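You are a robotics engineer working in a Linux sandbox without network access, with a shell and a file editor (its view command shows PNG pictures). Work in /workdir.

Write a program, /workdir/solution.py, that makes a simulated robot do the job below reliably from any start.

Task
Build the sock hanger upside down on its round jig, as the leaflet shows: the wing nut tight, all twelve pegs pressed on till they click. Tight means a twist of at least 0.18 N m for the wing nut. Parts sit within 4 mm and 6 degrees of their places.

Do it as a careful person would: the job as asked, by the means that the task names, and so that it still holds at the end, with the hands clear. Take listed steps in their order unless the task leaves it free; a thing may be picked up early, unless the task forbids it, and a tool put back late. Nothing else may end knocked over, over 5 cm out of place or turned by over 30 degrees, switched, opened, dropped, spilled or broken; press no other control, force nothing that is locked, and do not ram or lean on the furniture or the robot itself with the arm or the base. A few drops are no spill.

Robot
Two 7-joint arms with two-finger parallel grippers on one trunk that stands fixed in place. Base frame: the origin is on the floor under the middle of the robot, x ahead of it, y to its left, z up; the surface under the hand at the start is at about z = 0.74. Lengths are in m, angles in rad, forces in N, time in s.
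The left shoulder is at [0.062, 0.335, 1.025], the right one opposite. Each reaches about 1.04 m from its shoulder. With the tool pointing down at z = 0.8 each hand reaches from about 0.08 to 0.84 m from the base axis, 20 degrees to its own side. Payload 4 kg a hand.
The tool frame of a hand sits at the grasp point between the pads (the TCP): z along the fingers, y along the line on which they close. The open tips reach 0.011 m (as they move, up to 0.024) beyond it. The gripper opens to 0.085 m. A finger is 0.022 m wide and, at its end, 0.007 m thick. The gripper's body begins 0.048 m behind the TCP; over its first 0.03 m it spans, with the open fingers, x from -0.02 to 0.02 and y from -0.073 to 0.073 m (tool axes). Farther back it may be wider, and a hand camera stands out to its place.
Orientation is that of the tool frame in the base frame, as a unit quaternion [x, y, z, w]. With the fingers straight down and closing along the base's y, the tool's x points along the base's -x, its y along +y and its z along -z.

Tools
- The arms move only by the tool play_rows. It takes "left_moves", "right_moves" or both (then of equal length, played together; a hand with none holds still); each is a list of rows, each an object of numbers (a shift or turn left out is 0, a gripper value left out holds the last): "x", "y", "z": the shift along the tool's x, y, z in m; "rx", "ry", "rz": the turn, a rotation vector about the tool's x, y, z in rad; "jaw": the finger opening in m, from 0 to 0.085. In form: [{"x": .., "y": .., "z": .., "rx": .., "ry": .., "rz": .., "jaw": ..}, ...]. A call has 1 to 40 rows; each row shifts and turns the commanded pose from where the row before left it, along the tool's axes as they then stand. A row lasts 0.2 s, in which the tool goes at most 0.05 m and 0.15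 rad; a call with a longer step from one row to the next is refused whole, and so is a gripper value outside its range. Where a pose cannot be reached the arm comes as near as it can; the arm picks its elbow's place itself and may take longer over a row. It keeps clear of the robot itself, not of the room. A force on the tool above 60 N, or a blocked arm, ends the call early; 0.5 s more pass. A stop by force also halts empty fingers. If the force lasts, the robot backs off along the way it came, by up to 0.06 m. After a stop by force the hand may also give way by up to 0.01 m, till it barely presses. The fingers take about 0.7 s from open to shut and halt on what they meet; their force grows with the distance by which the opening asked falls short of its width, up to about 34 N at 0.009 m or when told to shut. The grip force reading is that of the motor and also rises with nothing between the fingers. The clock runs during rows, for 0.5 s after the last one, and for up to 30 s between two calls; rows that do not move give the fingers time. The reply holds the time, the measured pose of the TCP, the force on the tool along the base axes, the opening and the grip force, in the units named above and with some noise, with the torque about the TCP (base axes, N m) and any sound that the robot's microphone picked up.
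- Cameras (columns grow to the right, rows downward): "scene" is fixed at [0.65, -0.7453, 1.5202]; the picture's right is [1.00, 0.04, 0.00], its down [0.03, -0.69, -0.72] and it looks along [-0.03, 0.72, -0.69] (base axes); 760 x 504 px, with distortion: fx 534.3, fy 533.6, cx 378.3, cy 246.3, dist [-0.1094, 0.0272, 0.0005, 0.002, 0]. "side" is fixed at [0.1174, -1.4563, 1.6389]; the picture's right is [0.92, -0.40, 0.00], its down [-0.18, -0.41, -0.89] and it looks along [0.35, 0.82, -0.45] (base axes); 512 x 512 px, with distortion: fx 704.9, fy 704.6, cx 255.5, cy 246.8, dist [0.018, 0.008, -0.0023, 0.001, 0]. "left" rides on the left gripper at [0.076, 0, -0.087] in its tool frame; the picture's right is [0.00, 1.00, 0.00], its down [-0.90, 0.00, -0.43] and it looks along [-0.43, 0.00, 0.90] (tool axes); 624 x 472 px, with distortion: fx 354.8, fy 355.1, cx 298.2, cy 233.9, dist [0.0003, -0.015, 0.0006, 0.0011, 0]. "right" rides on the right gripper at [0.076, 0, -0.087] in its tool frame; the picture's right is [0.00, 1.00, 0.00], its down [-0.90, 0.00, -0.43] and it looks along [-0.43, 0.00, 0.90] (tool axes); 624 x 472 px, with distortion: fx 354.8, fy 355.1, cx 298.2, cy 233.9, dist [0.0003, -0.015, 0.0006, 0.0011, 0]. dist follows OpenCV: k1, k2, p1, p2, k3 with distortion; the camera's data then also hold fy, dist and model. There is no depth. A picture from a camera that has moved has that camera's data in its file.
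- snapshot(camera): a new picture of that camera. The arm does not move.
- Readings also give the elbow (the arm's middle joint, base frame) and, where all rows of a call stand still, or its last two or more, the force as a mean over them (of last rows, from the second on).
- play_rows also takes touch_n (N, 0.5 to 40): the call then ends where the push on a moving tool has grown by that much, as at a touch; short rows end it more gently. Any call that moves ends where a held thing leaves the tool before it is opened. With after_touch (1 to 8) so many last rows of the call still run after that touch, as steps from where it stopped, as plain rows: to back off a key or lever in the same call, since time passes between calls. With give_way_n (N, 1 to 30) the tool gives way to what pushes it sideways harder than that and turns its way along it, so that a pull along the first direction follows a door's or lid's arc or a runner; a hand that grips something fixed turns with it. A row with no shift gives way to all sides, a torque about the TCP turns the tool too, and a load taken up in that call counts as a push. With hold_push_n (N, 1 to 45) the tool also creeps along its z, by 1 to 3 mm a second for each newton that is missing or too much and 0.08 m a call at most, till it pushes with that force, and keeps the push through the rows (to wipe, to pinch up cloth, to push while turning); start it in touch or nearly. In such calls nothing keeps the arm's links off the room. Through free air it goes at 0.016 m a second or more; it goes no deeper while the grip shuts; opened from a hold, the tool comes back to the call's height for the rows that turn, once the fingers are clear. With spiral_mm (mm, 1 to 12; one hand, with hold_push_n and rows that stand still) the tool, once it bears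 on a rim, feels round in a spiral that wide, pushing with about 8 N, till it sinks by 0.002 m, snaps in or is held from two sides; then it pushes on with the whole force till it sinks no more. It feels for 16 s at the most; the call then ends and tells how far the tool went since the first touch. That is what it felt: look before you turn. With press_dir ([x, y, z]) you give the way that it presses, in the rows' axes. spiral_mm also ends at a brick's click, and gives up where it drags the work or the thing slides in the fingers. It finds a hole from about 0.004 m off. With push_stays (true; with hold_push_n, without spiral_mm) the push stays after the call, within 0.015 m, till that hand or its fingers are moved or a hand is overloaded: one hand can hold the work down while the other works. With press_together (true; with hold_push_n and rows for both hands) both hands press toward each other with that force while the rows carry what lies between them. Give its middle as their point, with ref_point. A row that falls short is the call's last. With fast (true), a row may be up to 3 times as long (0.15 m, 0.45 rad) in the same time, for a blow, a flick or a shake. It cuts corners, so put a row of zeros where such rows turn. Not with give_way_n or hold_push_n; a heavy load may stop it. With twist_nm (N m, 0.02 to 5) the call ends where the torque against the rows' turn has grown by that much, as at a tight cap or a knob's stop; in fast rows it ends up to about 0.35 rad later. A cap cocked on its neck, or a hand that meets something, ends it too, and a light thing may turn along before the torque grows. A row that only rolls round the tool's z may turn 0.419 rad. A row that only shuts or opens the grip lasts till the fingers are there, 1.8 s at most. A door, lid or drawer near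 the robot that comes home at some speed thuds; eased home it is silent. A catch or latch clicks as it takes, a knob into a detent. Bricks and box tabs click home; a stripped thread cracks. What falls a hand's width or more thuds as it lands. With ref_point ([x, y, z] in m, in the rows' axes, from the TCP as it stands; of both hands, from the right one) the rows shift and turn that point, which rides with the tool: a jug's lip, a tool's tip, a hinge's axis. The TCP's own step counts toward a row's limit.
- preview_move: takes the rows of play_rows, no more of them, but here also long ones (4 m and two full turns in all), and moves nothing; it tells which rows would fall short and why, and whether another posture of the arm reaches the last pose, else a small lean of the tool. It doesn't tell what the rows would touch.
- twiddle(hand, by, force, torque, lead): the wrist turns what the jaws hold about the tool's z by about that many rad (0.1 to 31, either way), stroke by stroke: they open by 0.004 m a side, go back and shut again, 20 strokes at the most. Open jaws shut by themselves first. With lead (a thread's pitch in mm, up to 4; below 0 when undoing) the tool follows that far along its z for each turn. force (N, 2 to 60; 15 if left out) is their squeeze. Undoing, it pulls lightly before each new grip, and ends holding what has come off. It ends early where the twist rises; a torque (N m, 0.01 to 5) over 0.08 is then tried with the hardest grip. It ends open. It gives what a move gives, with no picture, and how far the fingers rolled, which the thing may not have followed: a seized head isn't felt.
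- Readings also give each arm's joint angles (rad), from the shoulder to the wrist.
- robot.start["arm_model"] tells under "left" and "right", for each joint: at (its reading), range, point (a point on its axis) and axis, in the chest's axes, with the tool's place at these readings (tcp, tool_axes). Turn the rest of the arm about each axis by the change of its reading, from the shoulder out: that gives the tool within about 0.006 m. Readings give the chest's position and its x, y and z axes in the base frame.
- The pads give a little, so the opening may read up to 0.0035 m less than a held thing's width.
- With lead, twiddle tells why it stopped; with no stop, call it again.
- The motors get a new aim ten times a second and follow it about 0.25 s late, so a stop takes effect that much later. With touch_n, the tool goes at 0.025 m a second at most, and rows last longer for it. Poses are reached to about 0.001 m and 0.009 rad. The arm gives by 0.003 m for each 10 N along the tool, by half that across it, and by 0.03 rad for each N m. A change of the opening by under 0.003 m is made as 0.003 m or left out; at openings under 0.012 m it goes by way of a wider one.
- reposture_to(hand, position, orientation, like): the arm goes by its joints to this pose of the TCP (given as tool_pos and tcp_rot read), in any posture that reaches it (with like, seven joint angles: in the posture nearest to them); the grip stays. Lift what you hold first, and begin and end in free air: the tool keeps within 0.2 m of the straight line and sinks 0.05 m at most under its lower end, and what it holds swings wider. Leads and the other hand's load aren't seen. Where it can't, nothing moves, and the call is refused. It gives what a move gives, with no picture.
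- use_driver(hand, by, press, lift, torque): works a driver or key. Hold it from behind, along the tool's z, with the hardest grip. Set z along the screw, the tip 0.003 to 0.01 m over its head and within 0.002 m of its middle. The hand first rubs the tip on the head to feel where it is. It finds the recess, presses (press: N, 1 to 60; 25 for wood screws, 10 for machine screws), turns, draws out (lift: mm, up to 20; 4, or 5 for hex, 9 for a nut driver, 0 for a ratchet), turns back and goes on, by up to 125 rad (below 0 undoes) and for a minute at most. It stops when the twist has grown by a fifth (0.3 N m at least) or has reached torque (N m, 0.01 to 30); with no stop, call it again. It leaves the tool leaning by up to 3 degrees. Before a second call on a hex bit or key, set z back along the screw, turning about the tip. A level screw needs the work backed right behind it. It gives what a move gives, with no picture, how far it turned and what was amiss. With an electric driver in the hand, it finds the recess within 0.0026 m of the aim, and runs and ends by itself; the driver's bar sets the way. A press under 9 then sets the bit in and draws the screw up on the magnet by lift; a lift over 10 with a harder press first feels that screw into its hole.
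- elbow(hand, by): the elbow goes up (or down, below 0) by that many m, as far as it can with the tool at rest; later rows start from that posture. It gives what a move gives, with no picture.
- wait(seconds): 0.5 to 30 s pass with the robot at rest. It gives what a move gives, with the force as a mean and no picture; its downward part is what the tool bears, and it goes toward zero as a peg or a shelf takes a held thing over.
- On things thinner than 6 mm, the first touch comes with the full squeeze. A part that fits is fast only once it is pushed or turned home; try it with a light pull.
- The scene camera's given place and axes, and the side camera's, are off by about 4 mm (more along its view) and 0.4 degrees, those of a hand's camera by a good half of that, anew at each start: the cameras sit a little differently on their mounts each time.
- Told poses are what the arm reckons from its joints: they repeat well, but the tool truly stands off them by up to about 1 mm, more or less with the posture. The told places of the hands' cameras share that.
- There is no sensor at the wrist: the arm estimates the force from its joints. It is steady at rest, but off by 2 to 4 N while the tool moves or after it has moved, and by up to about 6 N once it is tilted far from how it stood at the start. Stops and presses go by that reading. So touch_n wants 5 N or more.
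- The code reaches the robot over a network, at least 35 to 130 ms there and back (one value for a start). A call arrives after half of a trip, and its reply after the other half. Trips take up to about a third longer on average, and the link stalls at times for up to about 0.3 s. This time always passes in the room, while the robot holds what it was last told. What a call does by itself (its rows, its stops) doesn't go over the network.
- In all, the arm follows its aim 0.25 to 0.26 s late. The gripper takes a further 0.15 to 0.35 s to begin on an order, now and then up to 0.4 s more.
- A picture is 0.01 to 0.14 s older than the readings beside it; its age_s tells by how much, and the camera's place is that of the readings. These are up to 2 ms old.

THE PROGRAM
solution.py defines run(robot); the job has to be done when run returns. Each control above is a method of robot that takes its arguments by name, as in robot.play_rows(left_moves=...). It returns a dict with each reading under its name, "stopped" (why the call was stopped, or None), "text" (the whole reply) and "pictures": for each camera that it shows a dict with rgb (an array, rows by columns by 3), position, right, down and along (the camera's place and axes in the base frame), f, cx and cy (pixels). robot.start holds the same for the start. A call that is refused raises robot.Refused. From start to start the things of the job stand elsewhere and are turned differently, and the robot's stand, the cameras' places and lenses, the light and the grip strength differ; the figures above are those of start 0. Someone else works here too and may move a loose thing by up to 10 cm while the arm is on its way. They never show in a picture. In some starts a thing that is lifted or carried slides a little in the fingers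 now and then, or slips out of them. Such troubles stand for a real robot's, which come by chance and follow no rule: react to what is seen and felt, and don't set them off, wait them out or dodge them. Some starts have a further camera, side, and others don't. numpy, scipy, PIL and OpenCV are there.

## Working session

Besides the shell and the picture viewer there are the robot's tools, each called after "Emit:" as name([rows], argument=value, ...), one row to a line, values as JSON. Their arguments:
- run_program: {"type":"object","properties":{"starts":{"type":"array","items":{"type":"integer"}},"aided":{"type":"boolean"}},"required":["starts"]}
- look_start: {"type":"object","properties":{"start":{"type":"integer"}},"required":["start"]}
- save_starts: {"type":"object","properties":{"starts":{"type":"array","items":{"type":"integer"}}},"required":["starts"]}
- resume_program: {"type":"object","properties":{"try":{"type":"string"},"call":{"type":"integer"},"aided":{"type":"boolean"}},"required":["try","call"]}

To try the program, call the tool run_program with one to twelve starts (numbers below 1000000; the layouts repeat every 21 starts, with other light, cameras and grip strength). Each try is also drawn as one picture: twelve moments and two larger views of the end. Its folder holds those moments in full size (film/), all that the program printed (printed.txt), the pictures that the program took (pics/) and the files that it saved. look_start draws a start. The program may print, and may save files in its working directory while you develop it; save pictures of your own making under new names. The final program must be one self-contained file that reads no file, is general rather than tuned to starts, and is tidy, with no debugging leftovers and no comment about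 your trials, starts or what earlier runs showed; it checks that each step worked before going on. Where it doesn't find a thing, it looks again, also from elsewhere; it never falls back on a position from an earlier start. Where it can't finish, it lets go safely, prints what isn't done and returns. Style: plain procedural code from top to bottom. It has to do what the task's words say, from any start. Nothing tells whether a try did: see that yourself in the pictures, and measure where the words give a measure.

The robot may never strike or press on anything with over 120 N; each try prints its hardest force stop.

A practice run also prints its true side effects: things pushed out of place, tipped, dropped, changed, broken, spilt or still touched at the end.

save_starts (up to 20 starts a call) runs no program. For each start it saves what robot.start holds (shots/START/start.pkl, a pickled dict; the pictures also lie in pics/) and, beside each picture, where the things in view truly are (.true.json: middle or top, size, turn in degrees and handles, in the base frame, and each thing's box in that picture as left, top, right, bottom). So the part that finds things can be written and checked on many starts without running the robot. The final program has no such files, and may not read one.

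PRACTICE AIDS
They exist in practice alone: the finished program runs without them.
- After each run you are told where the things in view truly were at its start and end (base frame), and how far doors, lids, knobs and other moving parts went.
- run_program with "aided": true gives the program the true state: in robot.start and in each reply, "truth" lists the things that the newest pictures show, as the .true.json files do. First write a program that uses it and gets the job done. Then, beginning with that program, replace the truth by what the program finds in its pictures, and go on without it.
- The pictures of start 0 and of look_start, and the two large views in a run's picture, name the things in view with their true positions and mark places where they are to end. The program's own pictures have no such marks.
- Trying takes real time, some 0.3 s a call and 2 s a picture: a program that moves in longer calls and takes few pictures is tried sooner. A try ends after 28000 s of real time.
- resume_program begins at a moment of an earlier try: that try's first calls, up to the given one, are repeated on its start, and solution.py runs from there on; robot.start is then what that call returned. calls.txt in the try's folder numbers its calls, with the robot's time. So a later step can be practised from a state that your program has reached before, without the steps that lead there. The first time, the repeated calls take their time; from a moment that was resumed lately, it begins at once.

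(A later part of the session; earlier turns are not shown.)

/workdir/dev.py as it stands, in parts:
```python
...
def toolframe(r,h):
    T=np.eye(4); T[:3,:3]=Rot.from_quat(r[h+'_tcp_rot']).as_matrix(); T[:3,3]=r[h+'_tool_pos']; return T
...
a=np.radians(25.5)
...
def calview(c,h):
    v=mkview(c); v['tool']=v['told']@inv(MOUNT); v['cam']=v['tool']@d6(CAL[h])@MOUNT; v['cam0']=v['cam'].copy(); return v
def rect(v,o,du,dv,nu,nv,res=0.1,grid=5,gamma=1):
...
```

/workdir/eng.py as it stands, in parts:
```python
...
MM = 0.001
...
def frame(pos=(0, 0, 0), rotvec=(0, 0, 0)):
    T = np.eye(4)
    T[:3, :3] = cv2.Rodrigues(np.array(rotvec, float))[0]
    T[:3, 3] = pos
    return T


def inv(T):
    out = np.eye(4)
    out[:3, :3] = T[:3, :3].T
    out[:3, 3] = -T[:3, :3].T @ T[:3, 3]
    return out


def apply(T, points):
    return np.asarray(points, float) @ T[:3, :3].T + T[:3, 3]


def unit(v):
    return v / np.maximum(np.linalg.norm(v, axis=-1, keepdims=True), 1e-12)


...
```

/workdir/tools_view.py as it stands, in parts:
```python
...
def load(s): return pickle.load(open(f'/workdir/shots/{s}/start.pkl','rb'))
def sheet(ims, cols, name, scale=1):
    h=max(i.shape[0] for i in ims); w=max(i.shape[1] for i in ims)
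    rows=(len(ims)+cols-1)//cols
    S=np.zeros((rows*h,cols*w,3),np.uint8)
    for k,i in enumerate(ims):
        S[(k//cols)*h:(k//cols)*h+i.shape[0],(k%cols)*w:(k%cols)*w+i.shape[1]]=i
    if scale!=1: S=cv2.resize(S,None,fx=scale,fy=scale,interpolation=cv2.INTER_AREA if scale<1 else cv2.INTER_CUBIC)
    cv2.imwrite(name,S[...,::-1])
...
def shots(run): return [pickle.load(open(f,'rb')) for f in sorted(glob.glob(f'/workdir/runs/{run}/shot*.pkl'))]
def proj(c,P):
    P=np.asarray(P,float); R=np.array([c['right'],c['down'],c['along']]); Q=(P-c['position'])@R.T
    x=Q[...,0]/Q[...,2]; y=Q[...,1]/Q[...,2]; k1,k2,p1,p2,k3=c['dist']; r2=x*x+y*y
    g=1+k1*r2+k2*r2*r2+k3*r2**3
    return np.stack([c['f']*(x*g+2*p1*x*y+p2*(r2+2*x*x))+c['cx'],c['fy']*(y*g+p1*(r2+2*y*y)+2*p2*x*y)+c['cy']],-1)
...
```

View /workdir/start0/pics/000_scene.png

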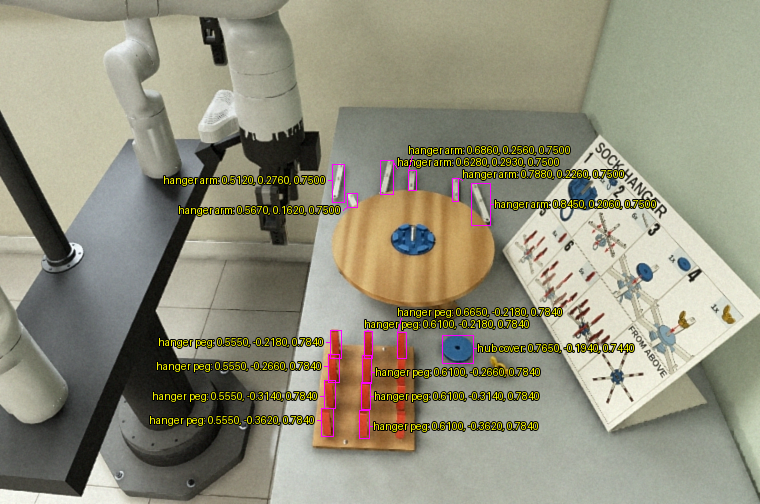

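```bash
cd /workdir; ls runs runs/005_start0 runs/005_start0/pics runs/002_start0; cat runs/005_start0/printed.txt | cut -c1-260; python -c "
from tools_view import *
C=shots('005_start0')
sheet([c['rgb'] for c in C[:3]],3,'tmp/a.png')
"
```

```text
runs:
002_start0
003_start0
004_start0
005_start0

runs/002_start0:
calls.txt
film
film.png
pics
printed.txt
shot_00_leaflet.pkl
shot_01_leaflet.pkl
shot_02_leaflet.pkl
shot_03_hub.pkl
shot_04_hub.pkl
shot_05_hub.pkl
shot_06_hub.pkl
shot_07_cover.pkl
shot_08_nut.pkl
shot_09_pegs.pkl
shot_10_pegs.pkl
shot_11_pegs.pkl
shot_12_arms.pkl
shot_13_arms.pkl
shot_14_arms.pkl
shot_15_arms.pkl
solution.py

runs/005_start0:
calls.txt
film
film.png
pics
printed.txt
shot_00_.pkl
shot_01_.pkl
shot_02_.pkl
shot_03_.pkl
shot_04_.pkl
shot_05_.pkl
shot_06_.pkl
shot_07_.pkl
shot_08_.pkl
shot_09_.pkl
shot_10_.pkl
solution.py

runs/005_start0/pics:
000_left.json
000_left.png
000_right.json
000_right.png
000_scene.json
000_scene.png
000_side.json
000_side.png
005_right.json
005_right.png
008_right.json
008_right.png
010_right.json
010_right.png
018_left.json
018_left.png
022_left.json
022_left.png
025_left.json
025_left.png
027_left.json
027_left.png
036_right.json
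036_right.png
039_right.json
039_right.png
042_right.json
042_right.png
044_right.json
044_right.png
[ 550.  150. 1000.] l [550.8 150.4 999.8] [19.9 -0.1  0.1] F [0.0, -1.1, 3.3] M [0.03, -0.12, -0.3] open 0.0301 0.1 j7 2.375 None t 2.0 []
[ 400. -300. 1050.] r [ 400.  -299.3 1050. ] [-200.3   -0.2   -0. ] F [0.3, 0.0, -0.9] M [-0.01, 0.1, 0.04] open 0.0851 0.0 j7 -0.461 None t 8.6 []
[ 600.  -50. 1100.] r [ 600.8  -50.1 1099.8] [-250.6   64.5    0.4] F [1.1, -0.7, 0.2] M [-0.14, 0.17, 0.11] open 0.0851 0.1 j7 -1.321 None t 12.2 []
[ 550.  150. 1000.] l [549.9 150.3 999.4] [110.1   0.    0.2] F [0.5, -0.1, 2.4] M [-0.14, 0.17, -0.05] open 0.0301 0.0 j7 0.948 None t 16.4 []
jaw l [549.9 150.3 999.5] [110.1   0.    0.2] F [0.6, -0.1, 2.4] M [-0.16, 0.18, -0.05] open 0.07 0.1 j7 0.948 None t 18.1 []
[ 400. -300. 1050.] r [ 399.8 -299.9 1049.6] [-200.    -0.1    0.1] F [-0.1, -0.7, 0.6] M [0.02, 0.03, 0.15] open 0.0851 0.1 j7 -0.452 None t 21.4 []
[ 400. -400. 1100.] r [ 399.5 -400.3 1100.4] [-30.3  -0.1  -0. ] F [1.0, -1.0, 0.5] M [0.18, 0.16, 0.0] open 0.0851 0.1 j7 2.806 None t 27.0 []
[836.5 206.8 927.3] l [836.9 206.6 928.4] [ 7.9 19.8 -0.1] F [0.5, 0.6, 1.2] M [-0.28, 0.26, -0.07] open 0.0252 0.0 j7 2.754 None t 30.8 []
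[836.5 206.8 807.3] l [835.8 207.2 806.8] [ 8.1 20.  -0.1] F [0.4, 2.2, 1.5] M [-0.48, 0.25, -0.27] open 0.0252 0.0 j7 2.69 None t 32.4 []
[836.5 206.8 787.3] l [836.7 207.4 787.7] [ 8.1 20.  -0.1] F [1.7, 1.8, 0.1] M [-0.46, 0.44, -0.24] open 0.0252 0.0 j7 2.683 None t 33.5 []
[836.5 206.8 777.3] l [836.4 207.3 777.2] [ 8.1 20.  -0.1] F [1.6, 1.8, 1.5] M [-0.48, 0.47, -0.22] open 0.0252 0.0 j7 2.677 None t 34.9 []
jaw l [836.4 207.2 777.6] [ 8.1 20.  -0.1] F [1.1, 0.9, 1.9] M [-0.35, 0.39, -0.19] open 0.0056 31.2 j7 2.677 None t 36.3 []
[836.5 206.8 807.3] l [836.3 207.5 807.6] [ 8.1 20.  -0.1] F [1.0, 0.7, 0.0] M [-0.18, 0.27, -0.15] open 0.0056 30.8 j7 2.707 None t 37.6 []
[736.5 306.8 807.3] l [735.9 307.  807.6] [ 8. 20. -0.] F [2.0, 1.0, -0.2] M [-0.21, 0.32, -0.25] open 0.0056 31.6 j7 2.744 None t 39.5 []
[736.5 306.8 778.3] l [735.3 307.  778.5] [ 8. 20. -0.] F [0.0, -0.3, 1.0] M [-0.05, 0.27, 0.02] open 0.0056 31.2 j7 2.726 None t 40.9 []
jaw l [735.6 307.1 778.7] [ 8. 20. -0.] F [0.3, 1.8, 0.4] M [-0.33, 0.14, -0.23] open 0.0248 0.1 j7 2.726 None t 42.1 []
[736.5 306.8 927.3] l [735.  306.8 927.7] [ 8.1 19.8 -0.1] F [0.2, 2.4, -0.8] M [-0.48, 0.2, -0.35] open 0.0248 0.0 j7 2.8 None t 43.5 []
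[ 400.  400. 1100.] l [ 399.3  399.4 1100.8] [90.2  0.2 -0.3] F [0.9, 0.8, 0.5] M [-0.31, 0.24, -0.18] open 0.0248 0.0 j7 1.791 None t 46.8 []
[ 761.4 -199.8  924.5] r [ 761.2 -200.5  923. ] [-120.1  -14.8   -0.2] F [-0.6, -1.1, -1.2] M [0.1, -0.11, 0.16] open 0.0 17.8 j7 0.99 None t 50.3 []
[ 761.4 -199.8  804.5] r [ 760.9 -200.9  803.7] [-120.  -15.    0.] F [-0.4, -1.3, 0.6] M [0.22, 0.0, 0.25] open 0.0 19.0 j7 1.049 None t 51.9 []
[ 761.4 -199.8  780.5] r [ 762.3 -200.5  782.3] [-119.9  -15.1    0.3] F [0.2, -0.1, 1.1] M [0.06, 0.06, 0.18] open 0.0 18.8 j7 1.073 None t 52.8 []
[ 761.4 -199.8  770.5] r [ 762.  -200.9  774.8] [-120.   -15.1    0.1] F [-1.9, -1.7, 5.1] M [0.25, -0.09, 0.11] open 0.0 24.0 j7 1.077 None t 54.6 []
[ 752.  -280.9  774.8] r [ 751.7 -278.7  774.9] [-119.9  -15.2    0.2] F [1.0, 2.2, 5.6] M [-0.02, 0.33, 0.2] open 0.0 24.4 j7 1.201 None t 58.0 []
[ 752.  -280.9  824.8] r [ 750.5 -280.8  821.1] [-120.   -14.9   -0.1] F [-1.4, -0.8, -0.1] M [0.13, -0.22, 0.02] open 0.0 18.1 j7 1.173 None t 59.5 []
```

View /workdir/tmp/a.png

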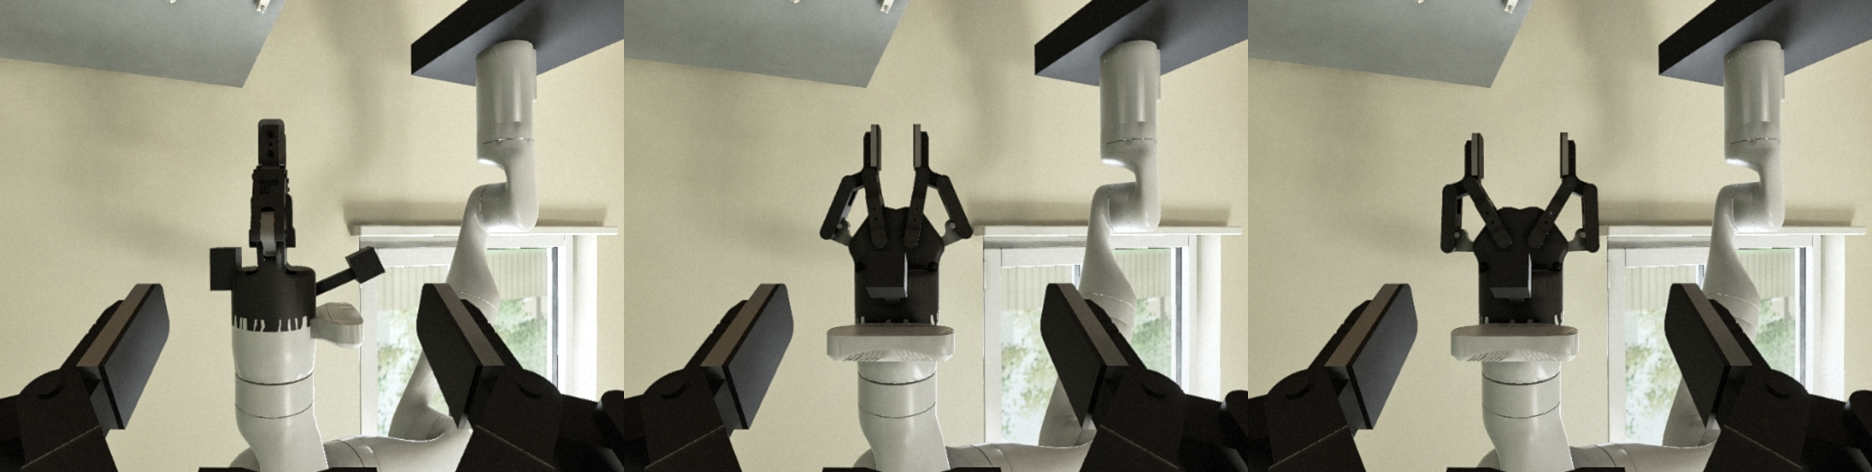

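```bash
cd /workdir; cat > tmp/env.py <<'E'
import sys; sys.path.insert(0,'/workdir')
from dev import *
C=shots('005_start0')
ims=[]
for k in range(3):
    v=calview(C[k],'right'); T=toolframe(C[k]['read'],'left')
    du=T[:3,0] if k==0 else T[:3,1]
    im=rect(v,T[:3,3],du,T[:3,2],(-100,110),(-260,40),res=0.3,grid=10,gamma=0.5)
    ims.append(im)
sheet(ims,3,'tmp/a.png',0.95)
E
python tmp/env.py
```

```text
(no output)
```

View /workdir/tmp/a.png

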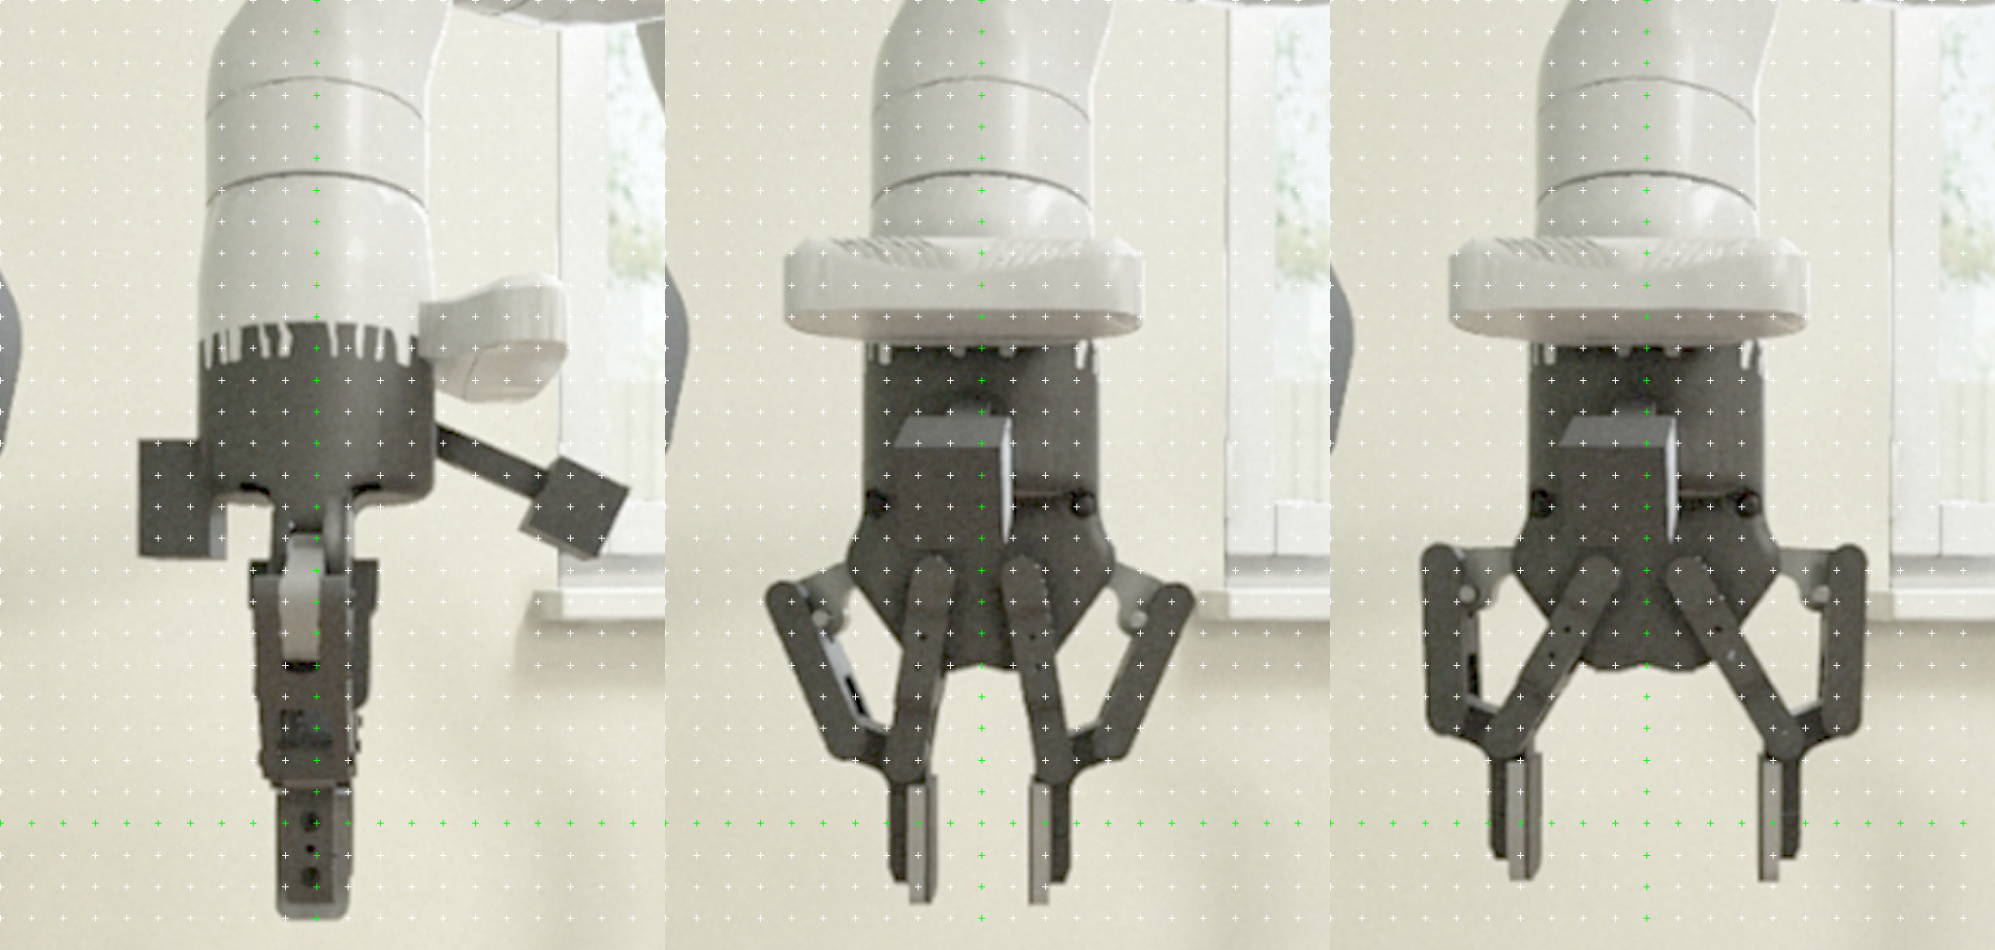

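```bash
cd /workdir; python -c "
from tools_view import *
ims=[]
for s in range(20):
    d=load(s); c=d['pictures']['scene']
    g=np.arange(0,0.7,0.002); h=np.arange(0,0.95,0.002)
    X,Y=np.meshgrid(1.15-g,0.48-h,indexing='ij')
    uv=proj(c,np.stack([X,Y,np.full_like(X,0.745)],-1)).astype(np.float32)
    ims.append(cv2.remap(c['rgb'],uv[...,0],uv[...,1],cv2.INTER_CUBIC))
sheet(ims,5,'tmp/a.png',0.8)
for s in (0,1,7,14): 
    d=load(s); print(d['left_tool_pos'],d['right_tool_pos'],d['left_tcp_rot'],d['right_tcp_rot'],d['left_joint angles'],d['right_joint angles'],d['chest position'])
print(d['arm_model']['right']['range'],d['arm_model']['right']['point'], list(d))
"
```

```text
[0.3581, 0.1141, 1.1519] [0.5016, -0.2087, 1.059] [0.001, 1.0, -0.001, 0.0] [0.0, 1.0, 0.0, 0.0] [0.374, 0.141, -0.3, 1.374, 0.042, 1.632, 2.475] [-0.215, 0.463, -0.775, 1.354, 0.319, 1.454, 2.597] [0.0001, 0.0001, 1.0249]
[0.4451, 0.1163, 1.0867] [0.4625, -0.2864, 1.0794] [0.0, 1.0, 0.0, 0.001] [0.0, 1.0, 0.001, 0.0] [0.166, 0.351, -0.504, 1.344, 0.168, 1.487, 2.484] [-0.731, 0.606, -1.482, 1.466, 0.602, 1.606, 2.435] [0.0001, -0.0, 1.0248]
[0.442, 0.1262, 1.0756] [0.4063, -0.215, 1.1148] [0.0, 1.0, 0.0, 0.0] [0.0, 1.0, 0.0, 0.0] [0.093, 0.347, -0.576, 1.398, 0.188, 1.45, 2.478] [-0.614, 0.34, -1.302, 1.48, 0.328, 1.567, 2.468] [-0.0, -0.0, 1.0248]
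[0.4436, 0.1212, 1.0851] [0.2911, -0.5902, 1.0631] [-0.002, 1.0, 0.001, -0.001] [0.0, 1.0, 0.0, 0.001] [0.168, 0.34, -0.482, 1.36, 0.155, 1.482, 2.499] [-0.874, 0.099, -0.028, 1.698, 0.002, 1.342, -2.295] [0.0, 0.0, 1.0247]
[[-3.05433, 3.05433], [-2.19911, 2.19911], [-3.05433, 3.05433], [0.03491, 2.53073], [-3.05433, 3.05433], [-2.04204, 2.04204], [-3.05433, 3.05433]] [[0.06, -0.33, -0.1284], [0.0559, -0.3334, 0.0], [0.0643, -0.3535, 0.2093], [0.0825, -0.3653, 0.4187], [0.2219, -0.5131, 0.3718], [0.2904, -0.5902, 0.3479], [0.2908, -0.5902, 0.1804]] ['stopped', 'text', 'time', 'left_tool_pos', 'left_tcp_rot', 'left_force', 'left_moment', 'left_opening', 'left_finger_force', 'left_joint angles', 'left_elbow', 'right_tool_pos', 'right_tcp_rot', 'right_force', 'right_moment', 'right_opening', 'right_finger_force', 'right_joint angles', 'right_elbow', 'chest position', 'chest axes', 'pictures', 'arm_model']
```

View /workdir/tmp/a.png

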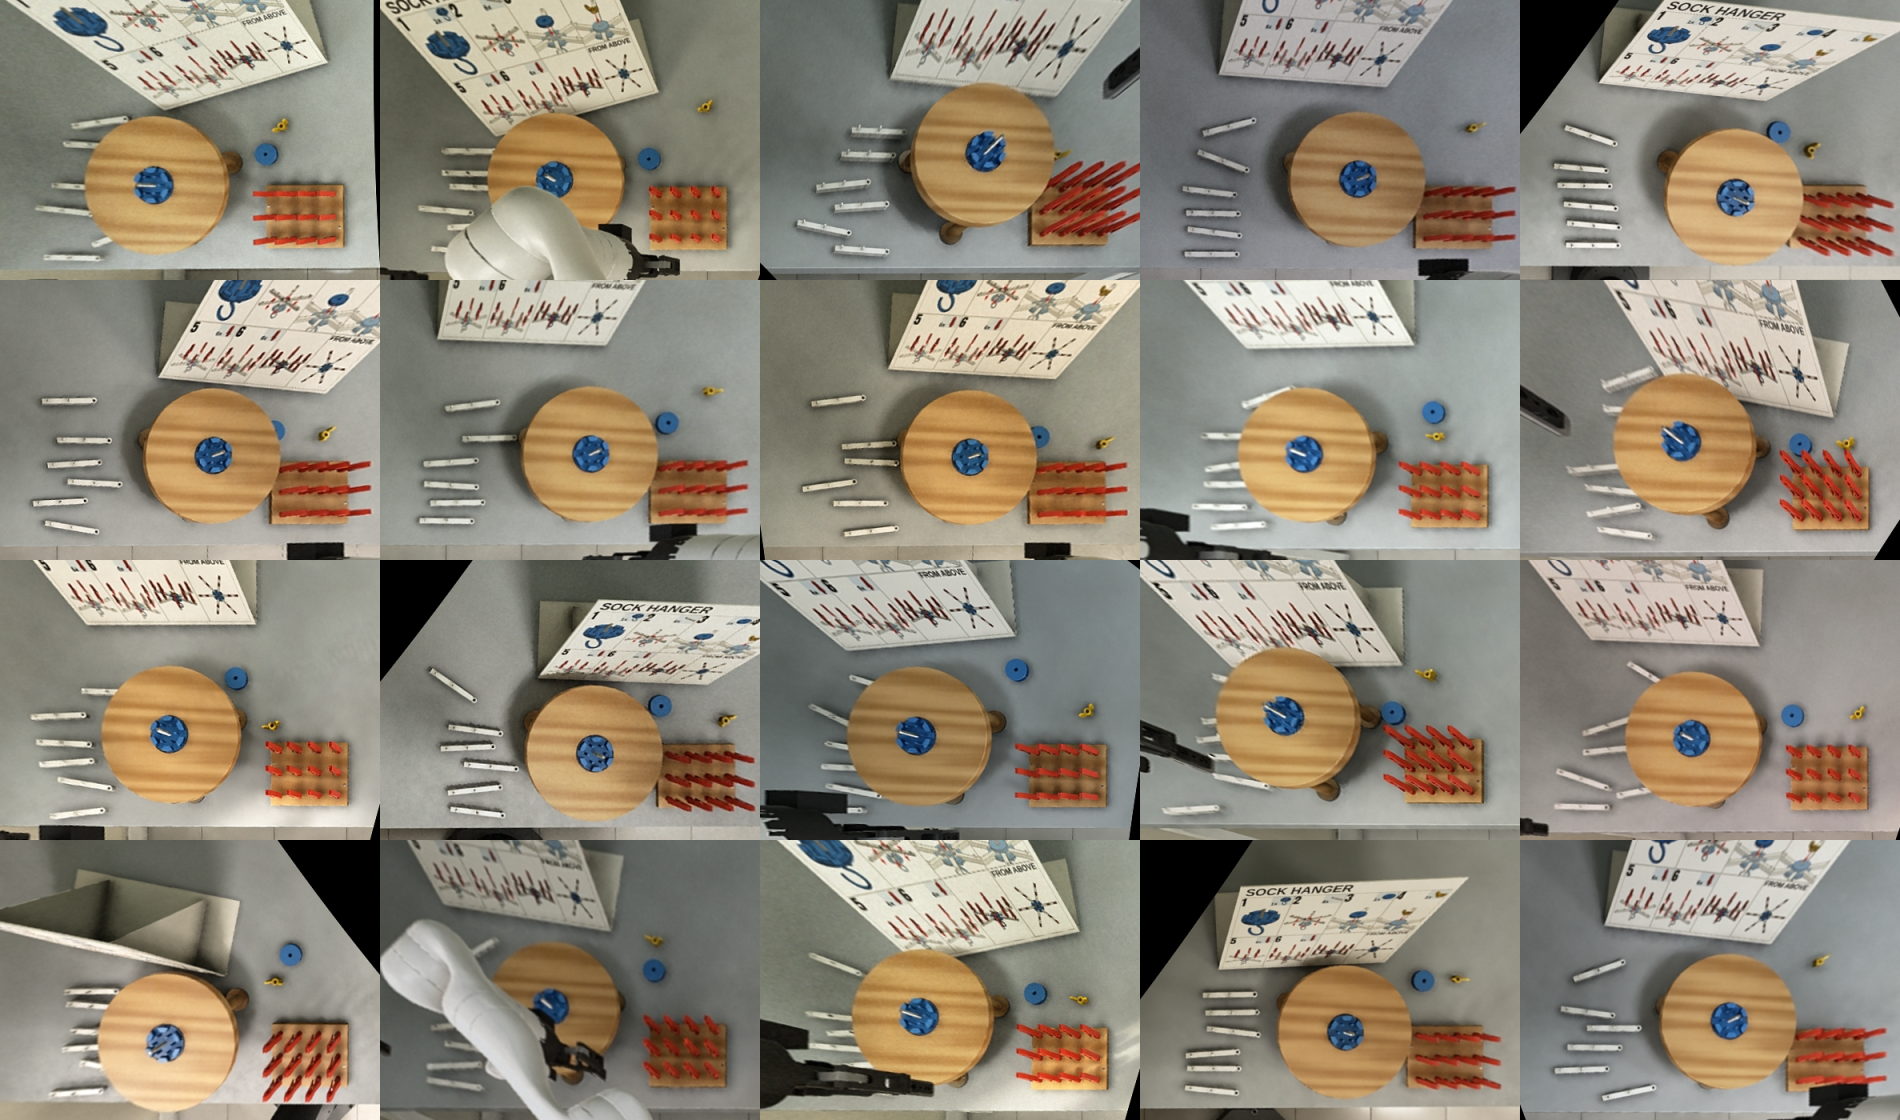

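```bash
cd /workdir; python -c "
from tools_view import *
C=shots('004_start0'); D=shots('002_start0'); print(len(C))
sheet([C[0]['rgb'],C[1]['rgb'],C[3]['rgb'],D[8]['rgb'],D[11]['rgb'],D[12]['rgb']],3,'tmp/a.png')
"
```

```text
16
```

View /workdir/tmp/a.png

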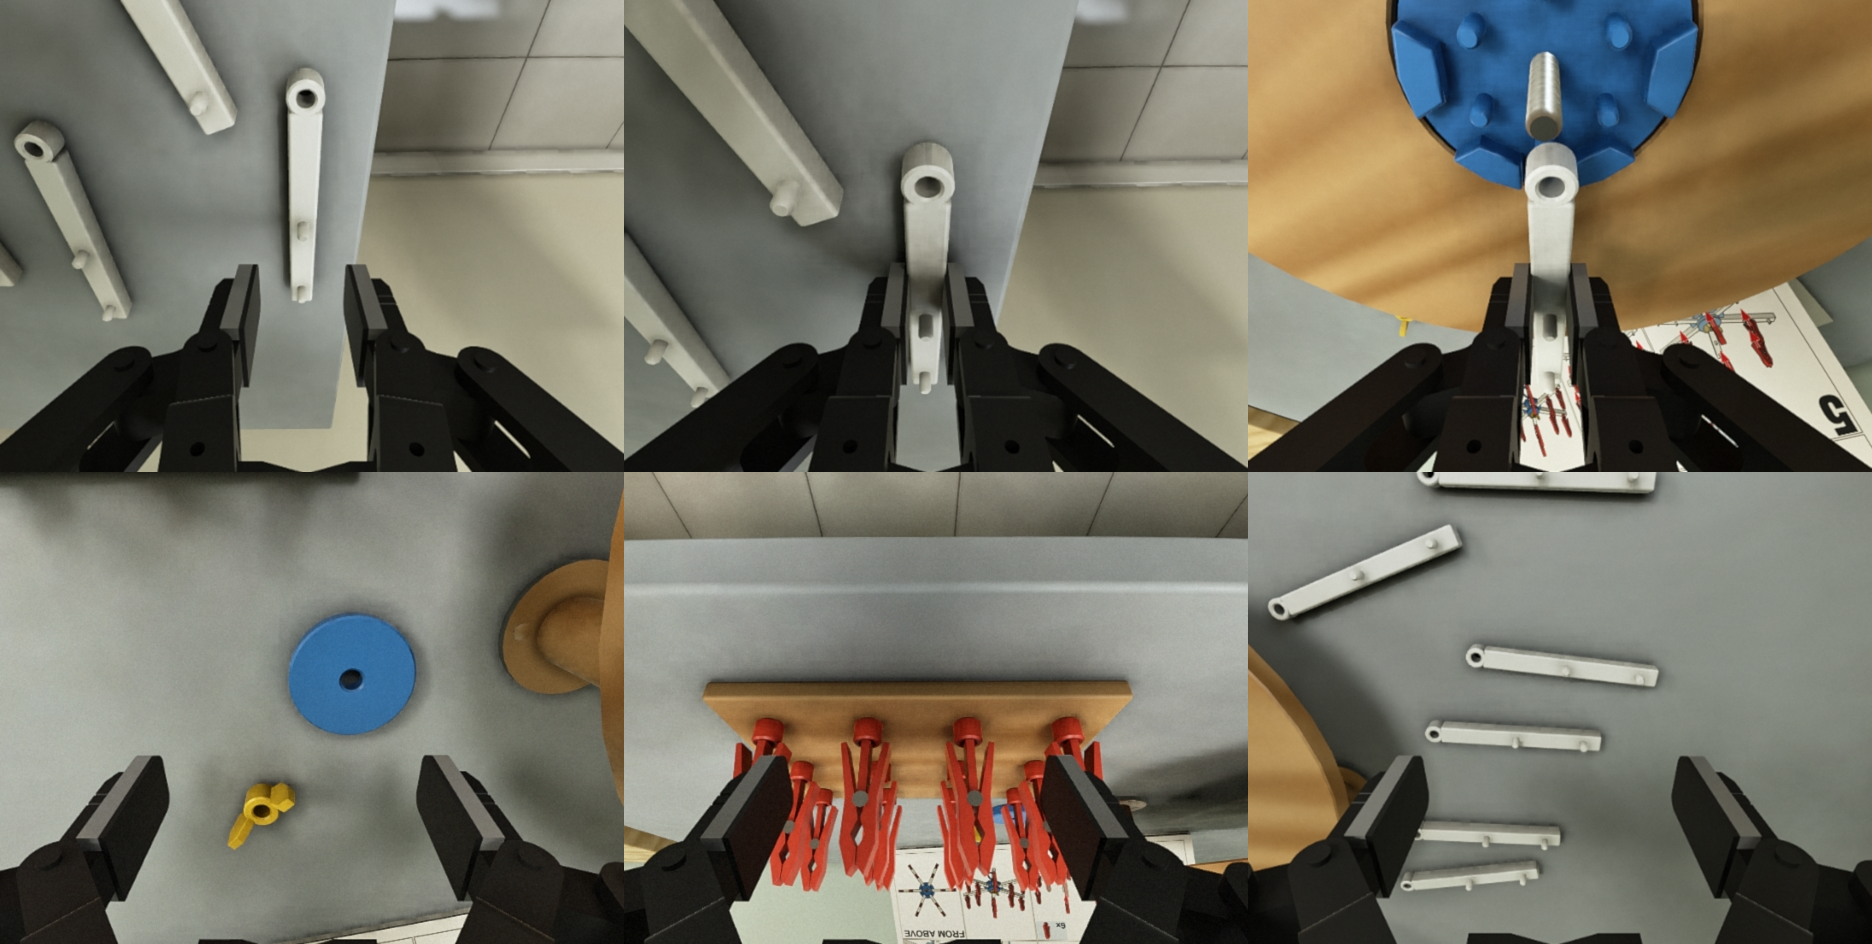

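```bash
mkdir -p /workdir/src; cd /workdir/src; cp ../eng.py a_base.py
cat > /workdir/tmp/exp6.py <<'E'
import pickle
UP = np.array([0.0, 0.0, 1.0])
DEG = np.pi/180
DOWNWARD = np.diag([-1.0, 1.0, -1.0, 1.0])
MOUNT = frame((0.0755,0,-0.0872),(0,-25.5*DEG,0))@frame(rotvec=(0,0,90*DEG))
def hand_pose(pos, yaw, pitch=0.0):
    return frame(pos, (0, 0, yaw)) @ frame(rotvec=(0, -pitch, 0)) @ DOWNWARD
def split(pose):
    lean = unit(np.cross(UP, -pose[:3, 2])) * np.arccos(np.clip(-pose[2, 2], -1, 1))
    level = frame(rotvec=-lean) @ pose @ DOWNWARD
    return np.r_[pose[:3, 3], lean[:2], np.arctan2(level[1, 0], level[0, 0])]
def join(v):
    return frame(v[:3], (v[3], v[4], 0)) @ frame(rotvec=(0, 0, v[5])) @ DOWNWARD
def near(a,b): return a+2*np.pi*np.round((b-a)/(2*np.pi))
def note(job,r):
    for n in('left','right'):
        h=job[n]; h['pose']=frame(r[n+'_tool_pos'],Rot.from_quat(r[n+'_tcp_rot']).as_rotvec()); h['j']=r[n+'_joint angles']; h['w']=r[n+'_opening']
    return r
def bearing(h,pose):
    d=apply(pose,(0,0,-0.3095))-h['sh']; return np.arctan2(d[1],d[0])
def rows_for(pts,jaw=None):
    rows=[]
    for a,b in zip(pts,pts[1:]):
        n=int(max(1,np.ceil(np.linalg.norm(b[:3]-a[:3])/0.045),np.ceil((np.linalg.norm(b[3:5]-a[3:5])+abs(b[5]-a[5]))/0.145)))
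        P=[join(a+(b-a)*k/n) for k in range(n+1)]
        for p,q in zip(P,P[1:]):
            D=inv(p)@q; rows.append(dict(zip(('x','y','z','rx','ry','rz'),map(float,np.r_[D[:3,3],cv2.Rodrigues(D[:3,:3])[0].ravel()]))))
            if jaw is not None: rows[-1]['jaw']=jaw
    return rows
def go(job,h,goal,jaw=None,extra=0):
    a=split(h['pose']); a[5]=near(a[5],bearing(h,h['pose'])+np.pi+h['s']*h['j'][6])
    b=split(goal); b[5]=near(b[5],bearing(h,goal)+np.pi)+extra
    rows=rows_for([a,b],jaw)+[{'x':0.0}]*2
    for i in range(0,len(rows),40): r=note(job,job['robot'].play_rows(**{h['name']+'_moves':rows[i:i+40]}))
    e=inv(goal)@h['pose']
    print(h['name'],np.round(b[:3],3),np.round(b[3:]/DEG),'err',np.round(e[:3,3]/MM,1),np.round(cv2.Rodrigues(e[:3,:3])[0].ravel()/DEG,1),h['j'],r['stopped'],r['time'])
    return r
def looking(target,yaw,pitch,distance):
    pose=hand_pose(target,yaw,pitch)
    return pose@frame(-(MOUNT[:3,3]+distance*np.array([-np.sin(14*DEG),0,np.cos(14*DEG)])))
N=[0]
def snap(job,h,tag):
    d=dict(job['robot'].snapshot(camera=h['name'])['pictures'][h['name']]); d['cam']=h['name']; d['w']=h['w']; d['tag']=tag
    pickle.dump(d,open(f'shot_{N[0]:02d}_{tag}.pkl','wb')); N[0]+=1
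def run(robot):
    job={'robot':robot,'left':dict(name='left',s=-1,sh=np.array([0.06,0.33,1.025])),'right':dict(name='right',s=1,sh=np.array([0.06,-0.33,1.025]))}
    note(job,robot.start)
    L,R=job['left'],job['right']
    go(job,L,hand_pose((0.42,0.38,1.05),np.pi))
    for h,sg in((R,-1),(L,1)):
        go(job,h,looking((0.60,sg*0.26,0.74),np.pi,-14*DEG,0.34)); snap(job,h,'near')
        go(job,h,looking((0.82,sg*0.24,0.74),np.pi,-24*DEG,0.34)); snap(job,h,'far')
        go(job,h,looking((0.68,0,0.80),np.pi,-24*DEG,0.30)); snap(job,h,'mid')
        for t in(-50,50):
            go(job,h,looking((0.6853,0,0.8225),np.pi-sg*28*DEG+t*DEG,-24*DEG,0.17)); snap(job,h,'hub')
        if h is R: go(job,h,hand_pose((0.42,sg*0.38,1.05),np.pi))
    a=split(L['pose'])
    for b in(a+[0,0,0.02,0,0,0.1],a+[0.3,0,0,0,0,0],a+[0,0,0,0,0,3.0],a+[0,0,0,0,0,-3.0]):
        r=robot.preview_move(left_moves=rows_for([a,b])); print(r)
E
cd /workdir; cat eng.py tmp/exp6.py > solution.py; python -c "
exec(open('solution.py').read()); print(MOUNT.round(3))"
```

```text
[[ 0.    -0.903 -0.431  0.076]
 [ 1.     0.     0.     0.   ]
 [ 0.    -0.431  0.903 -0.087]
 [ 0.     0.     0.     1.   ]]
```

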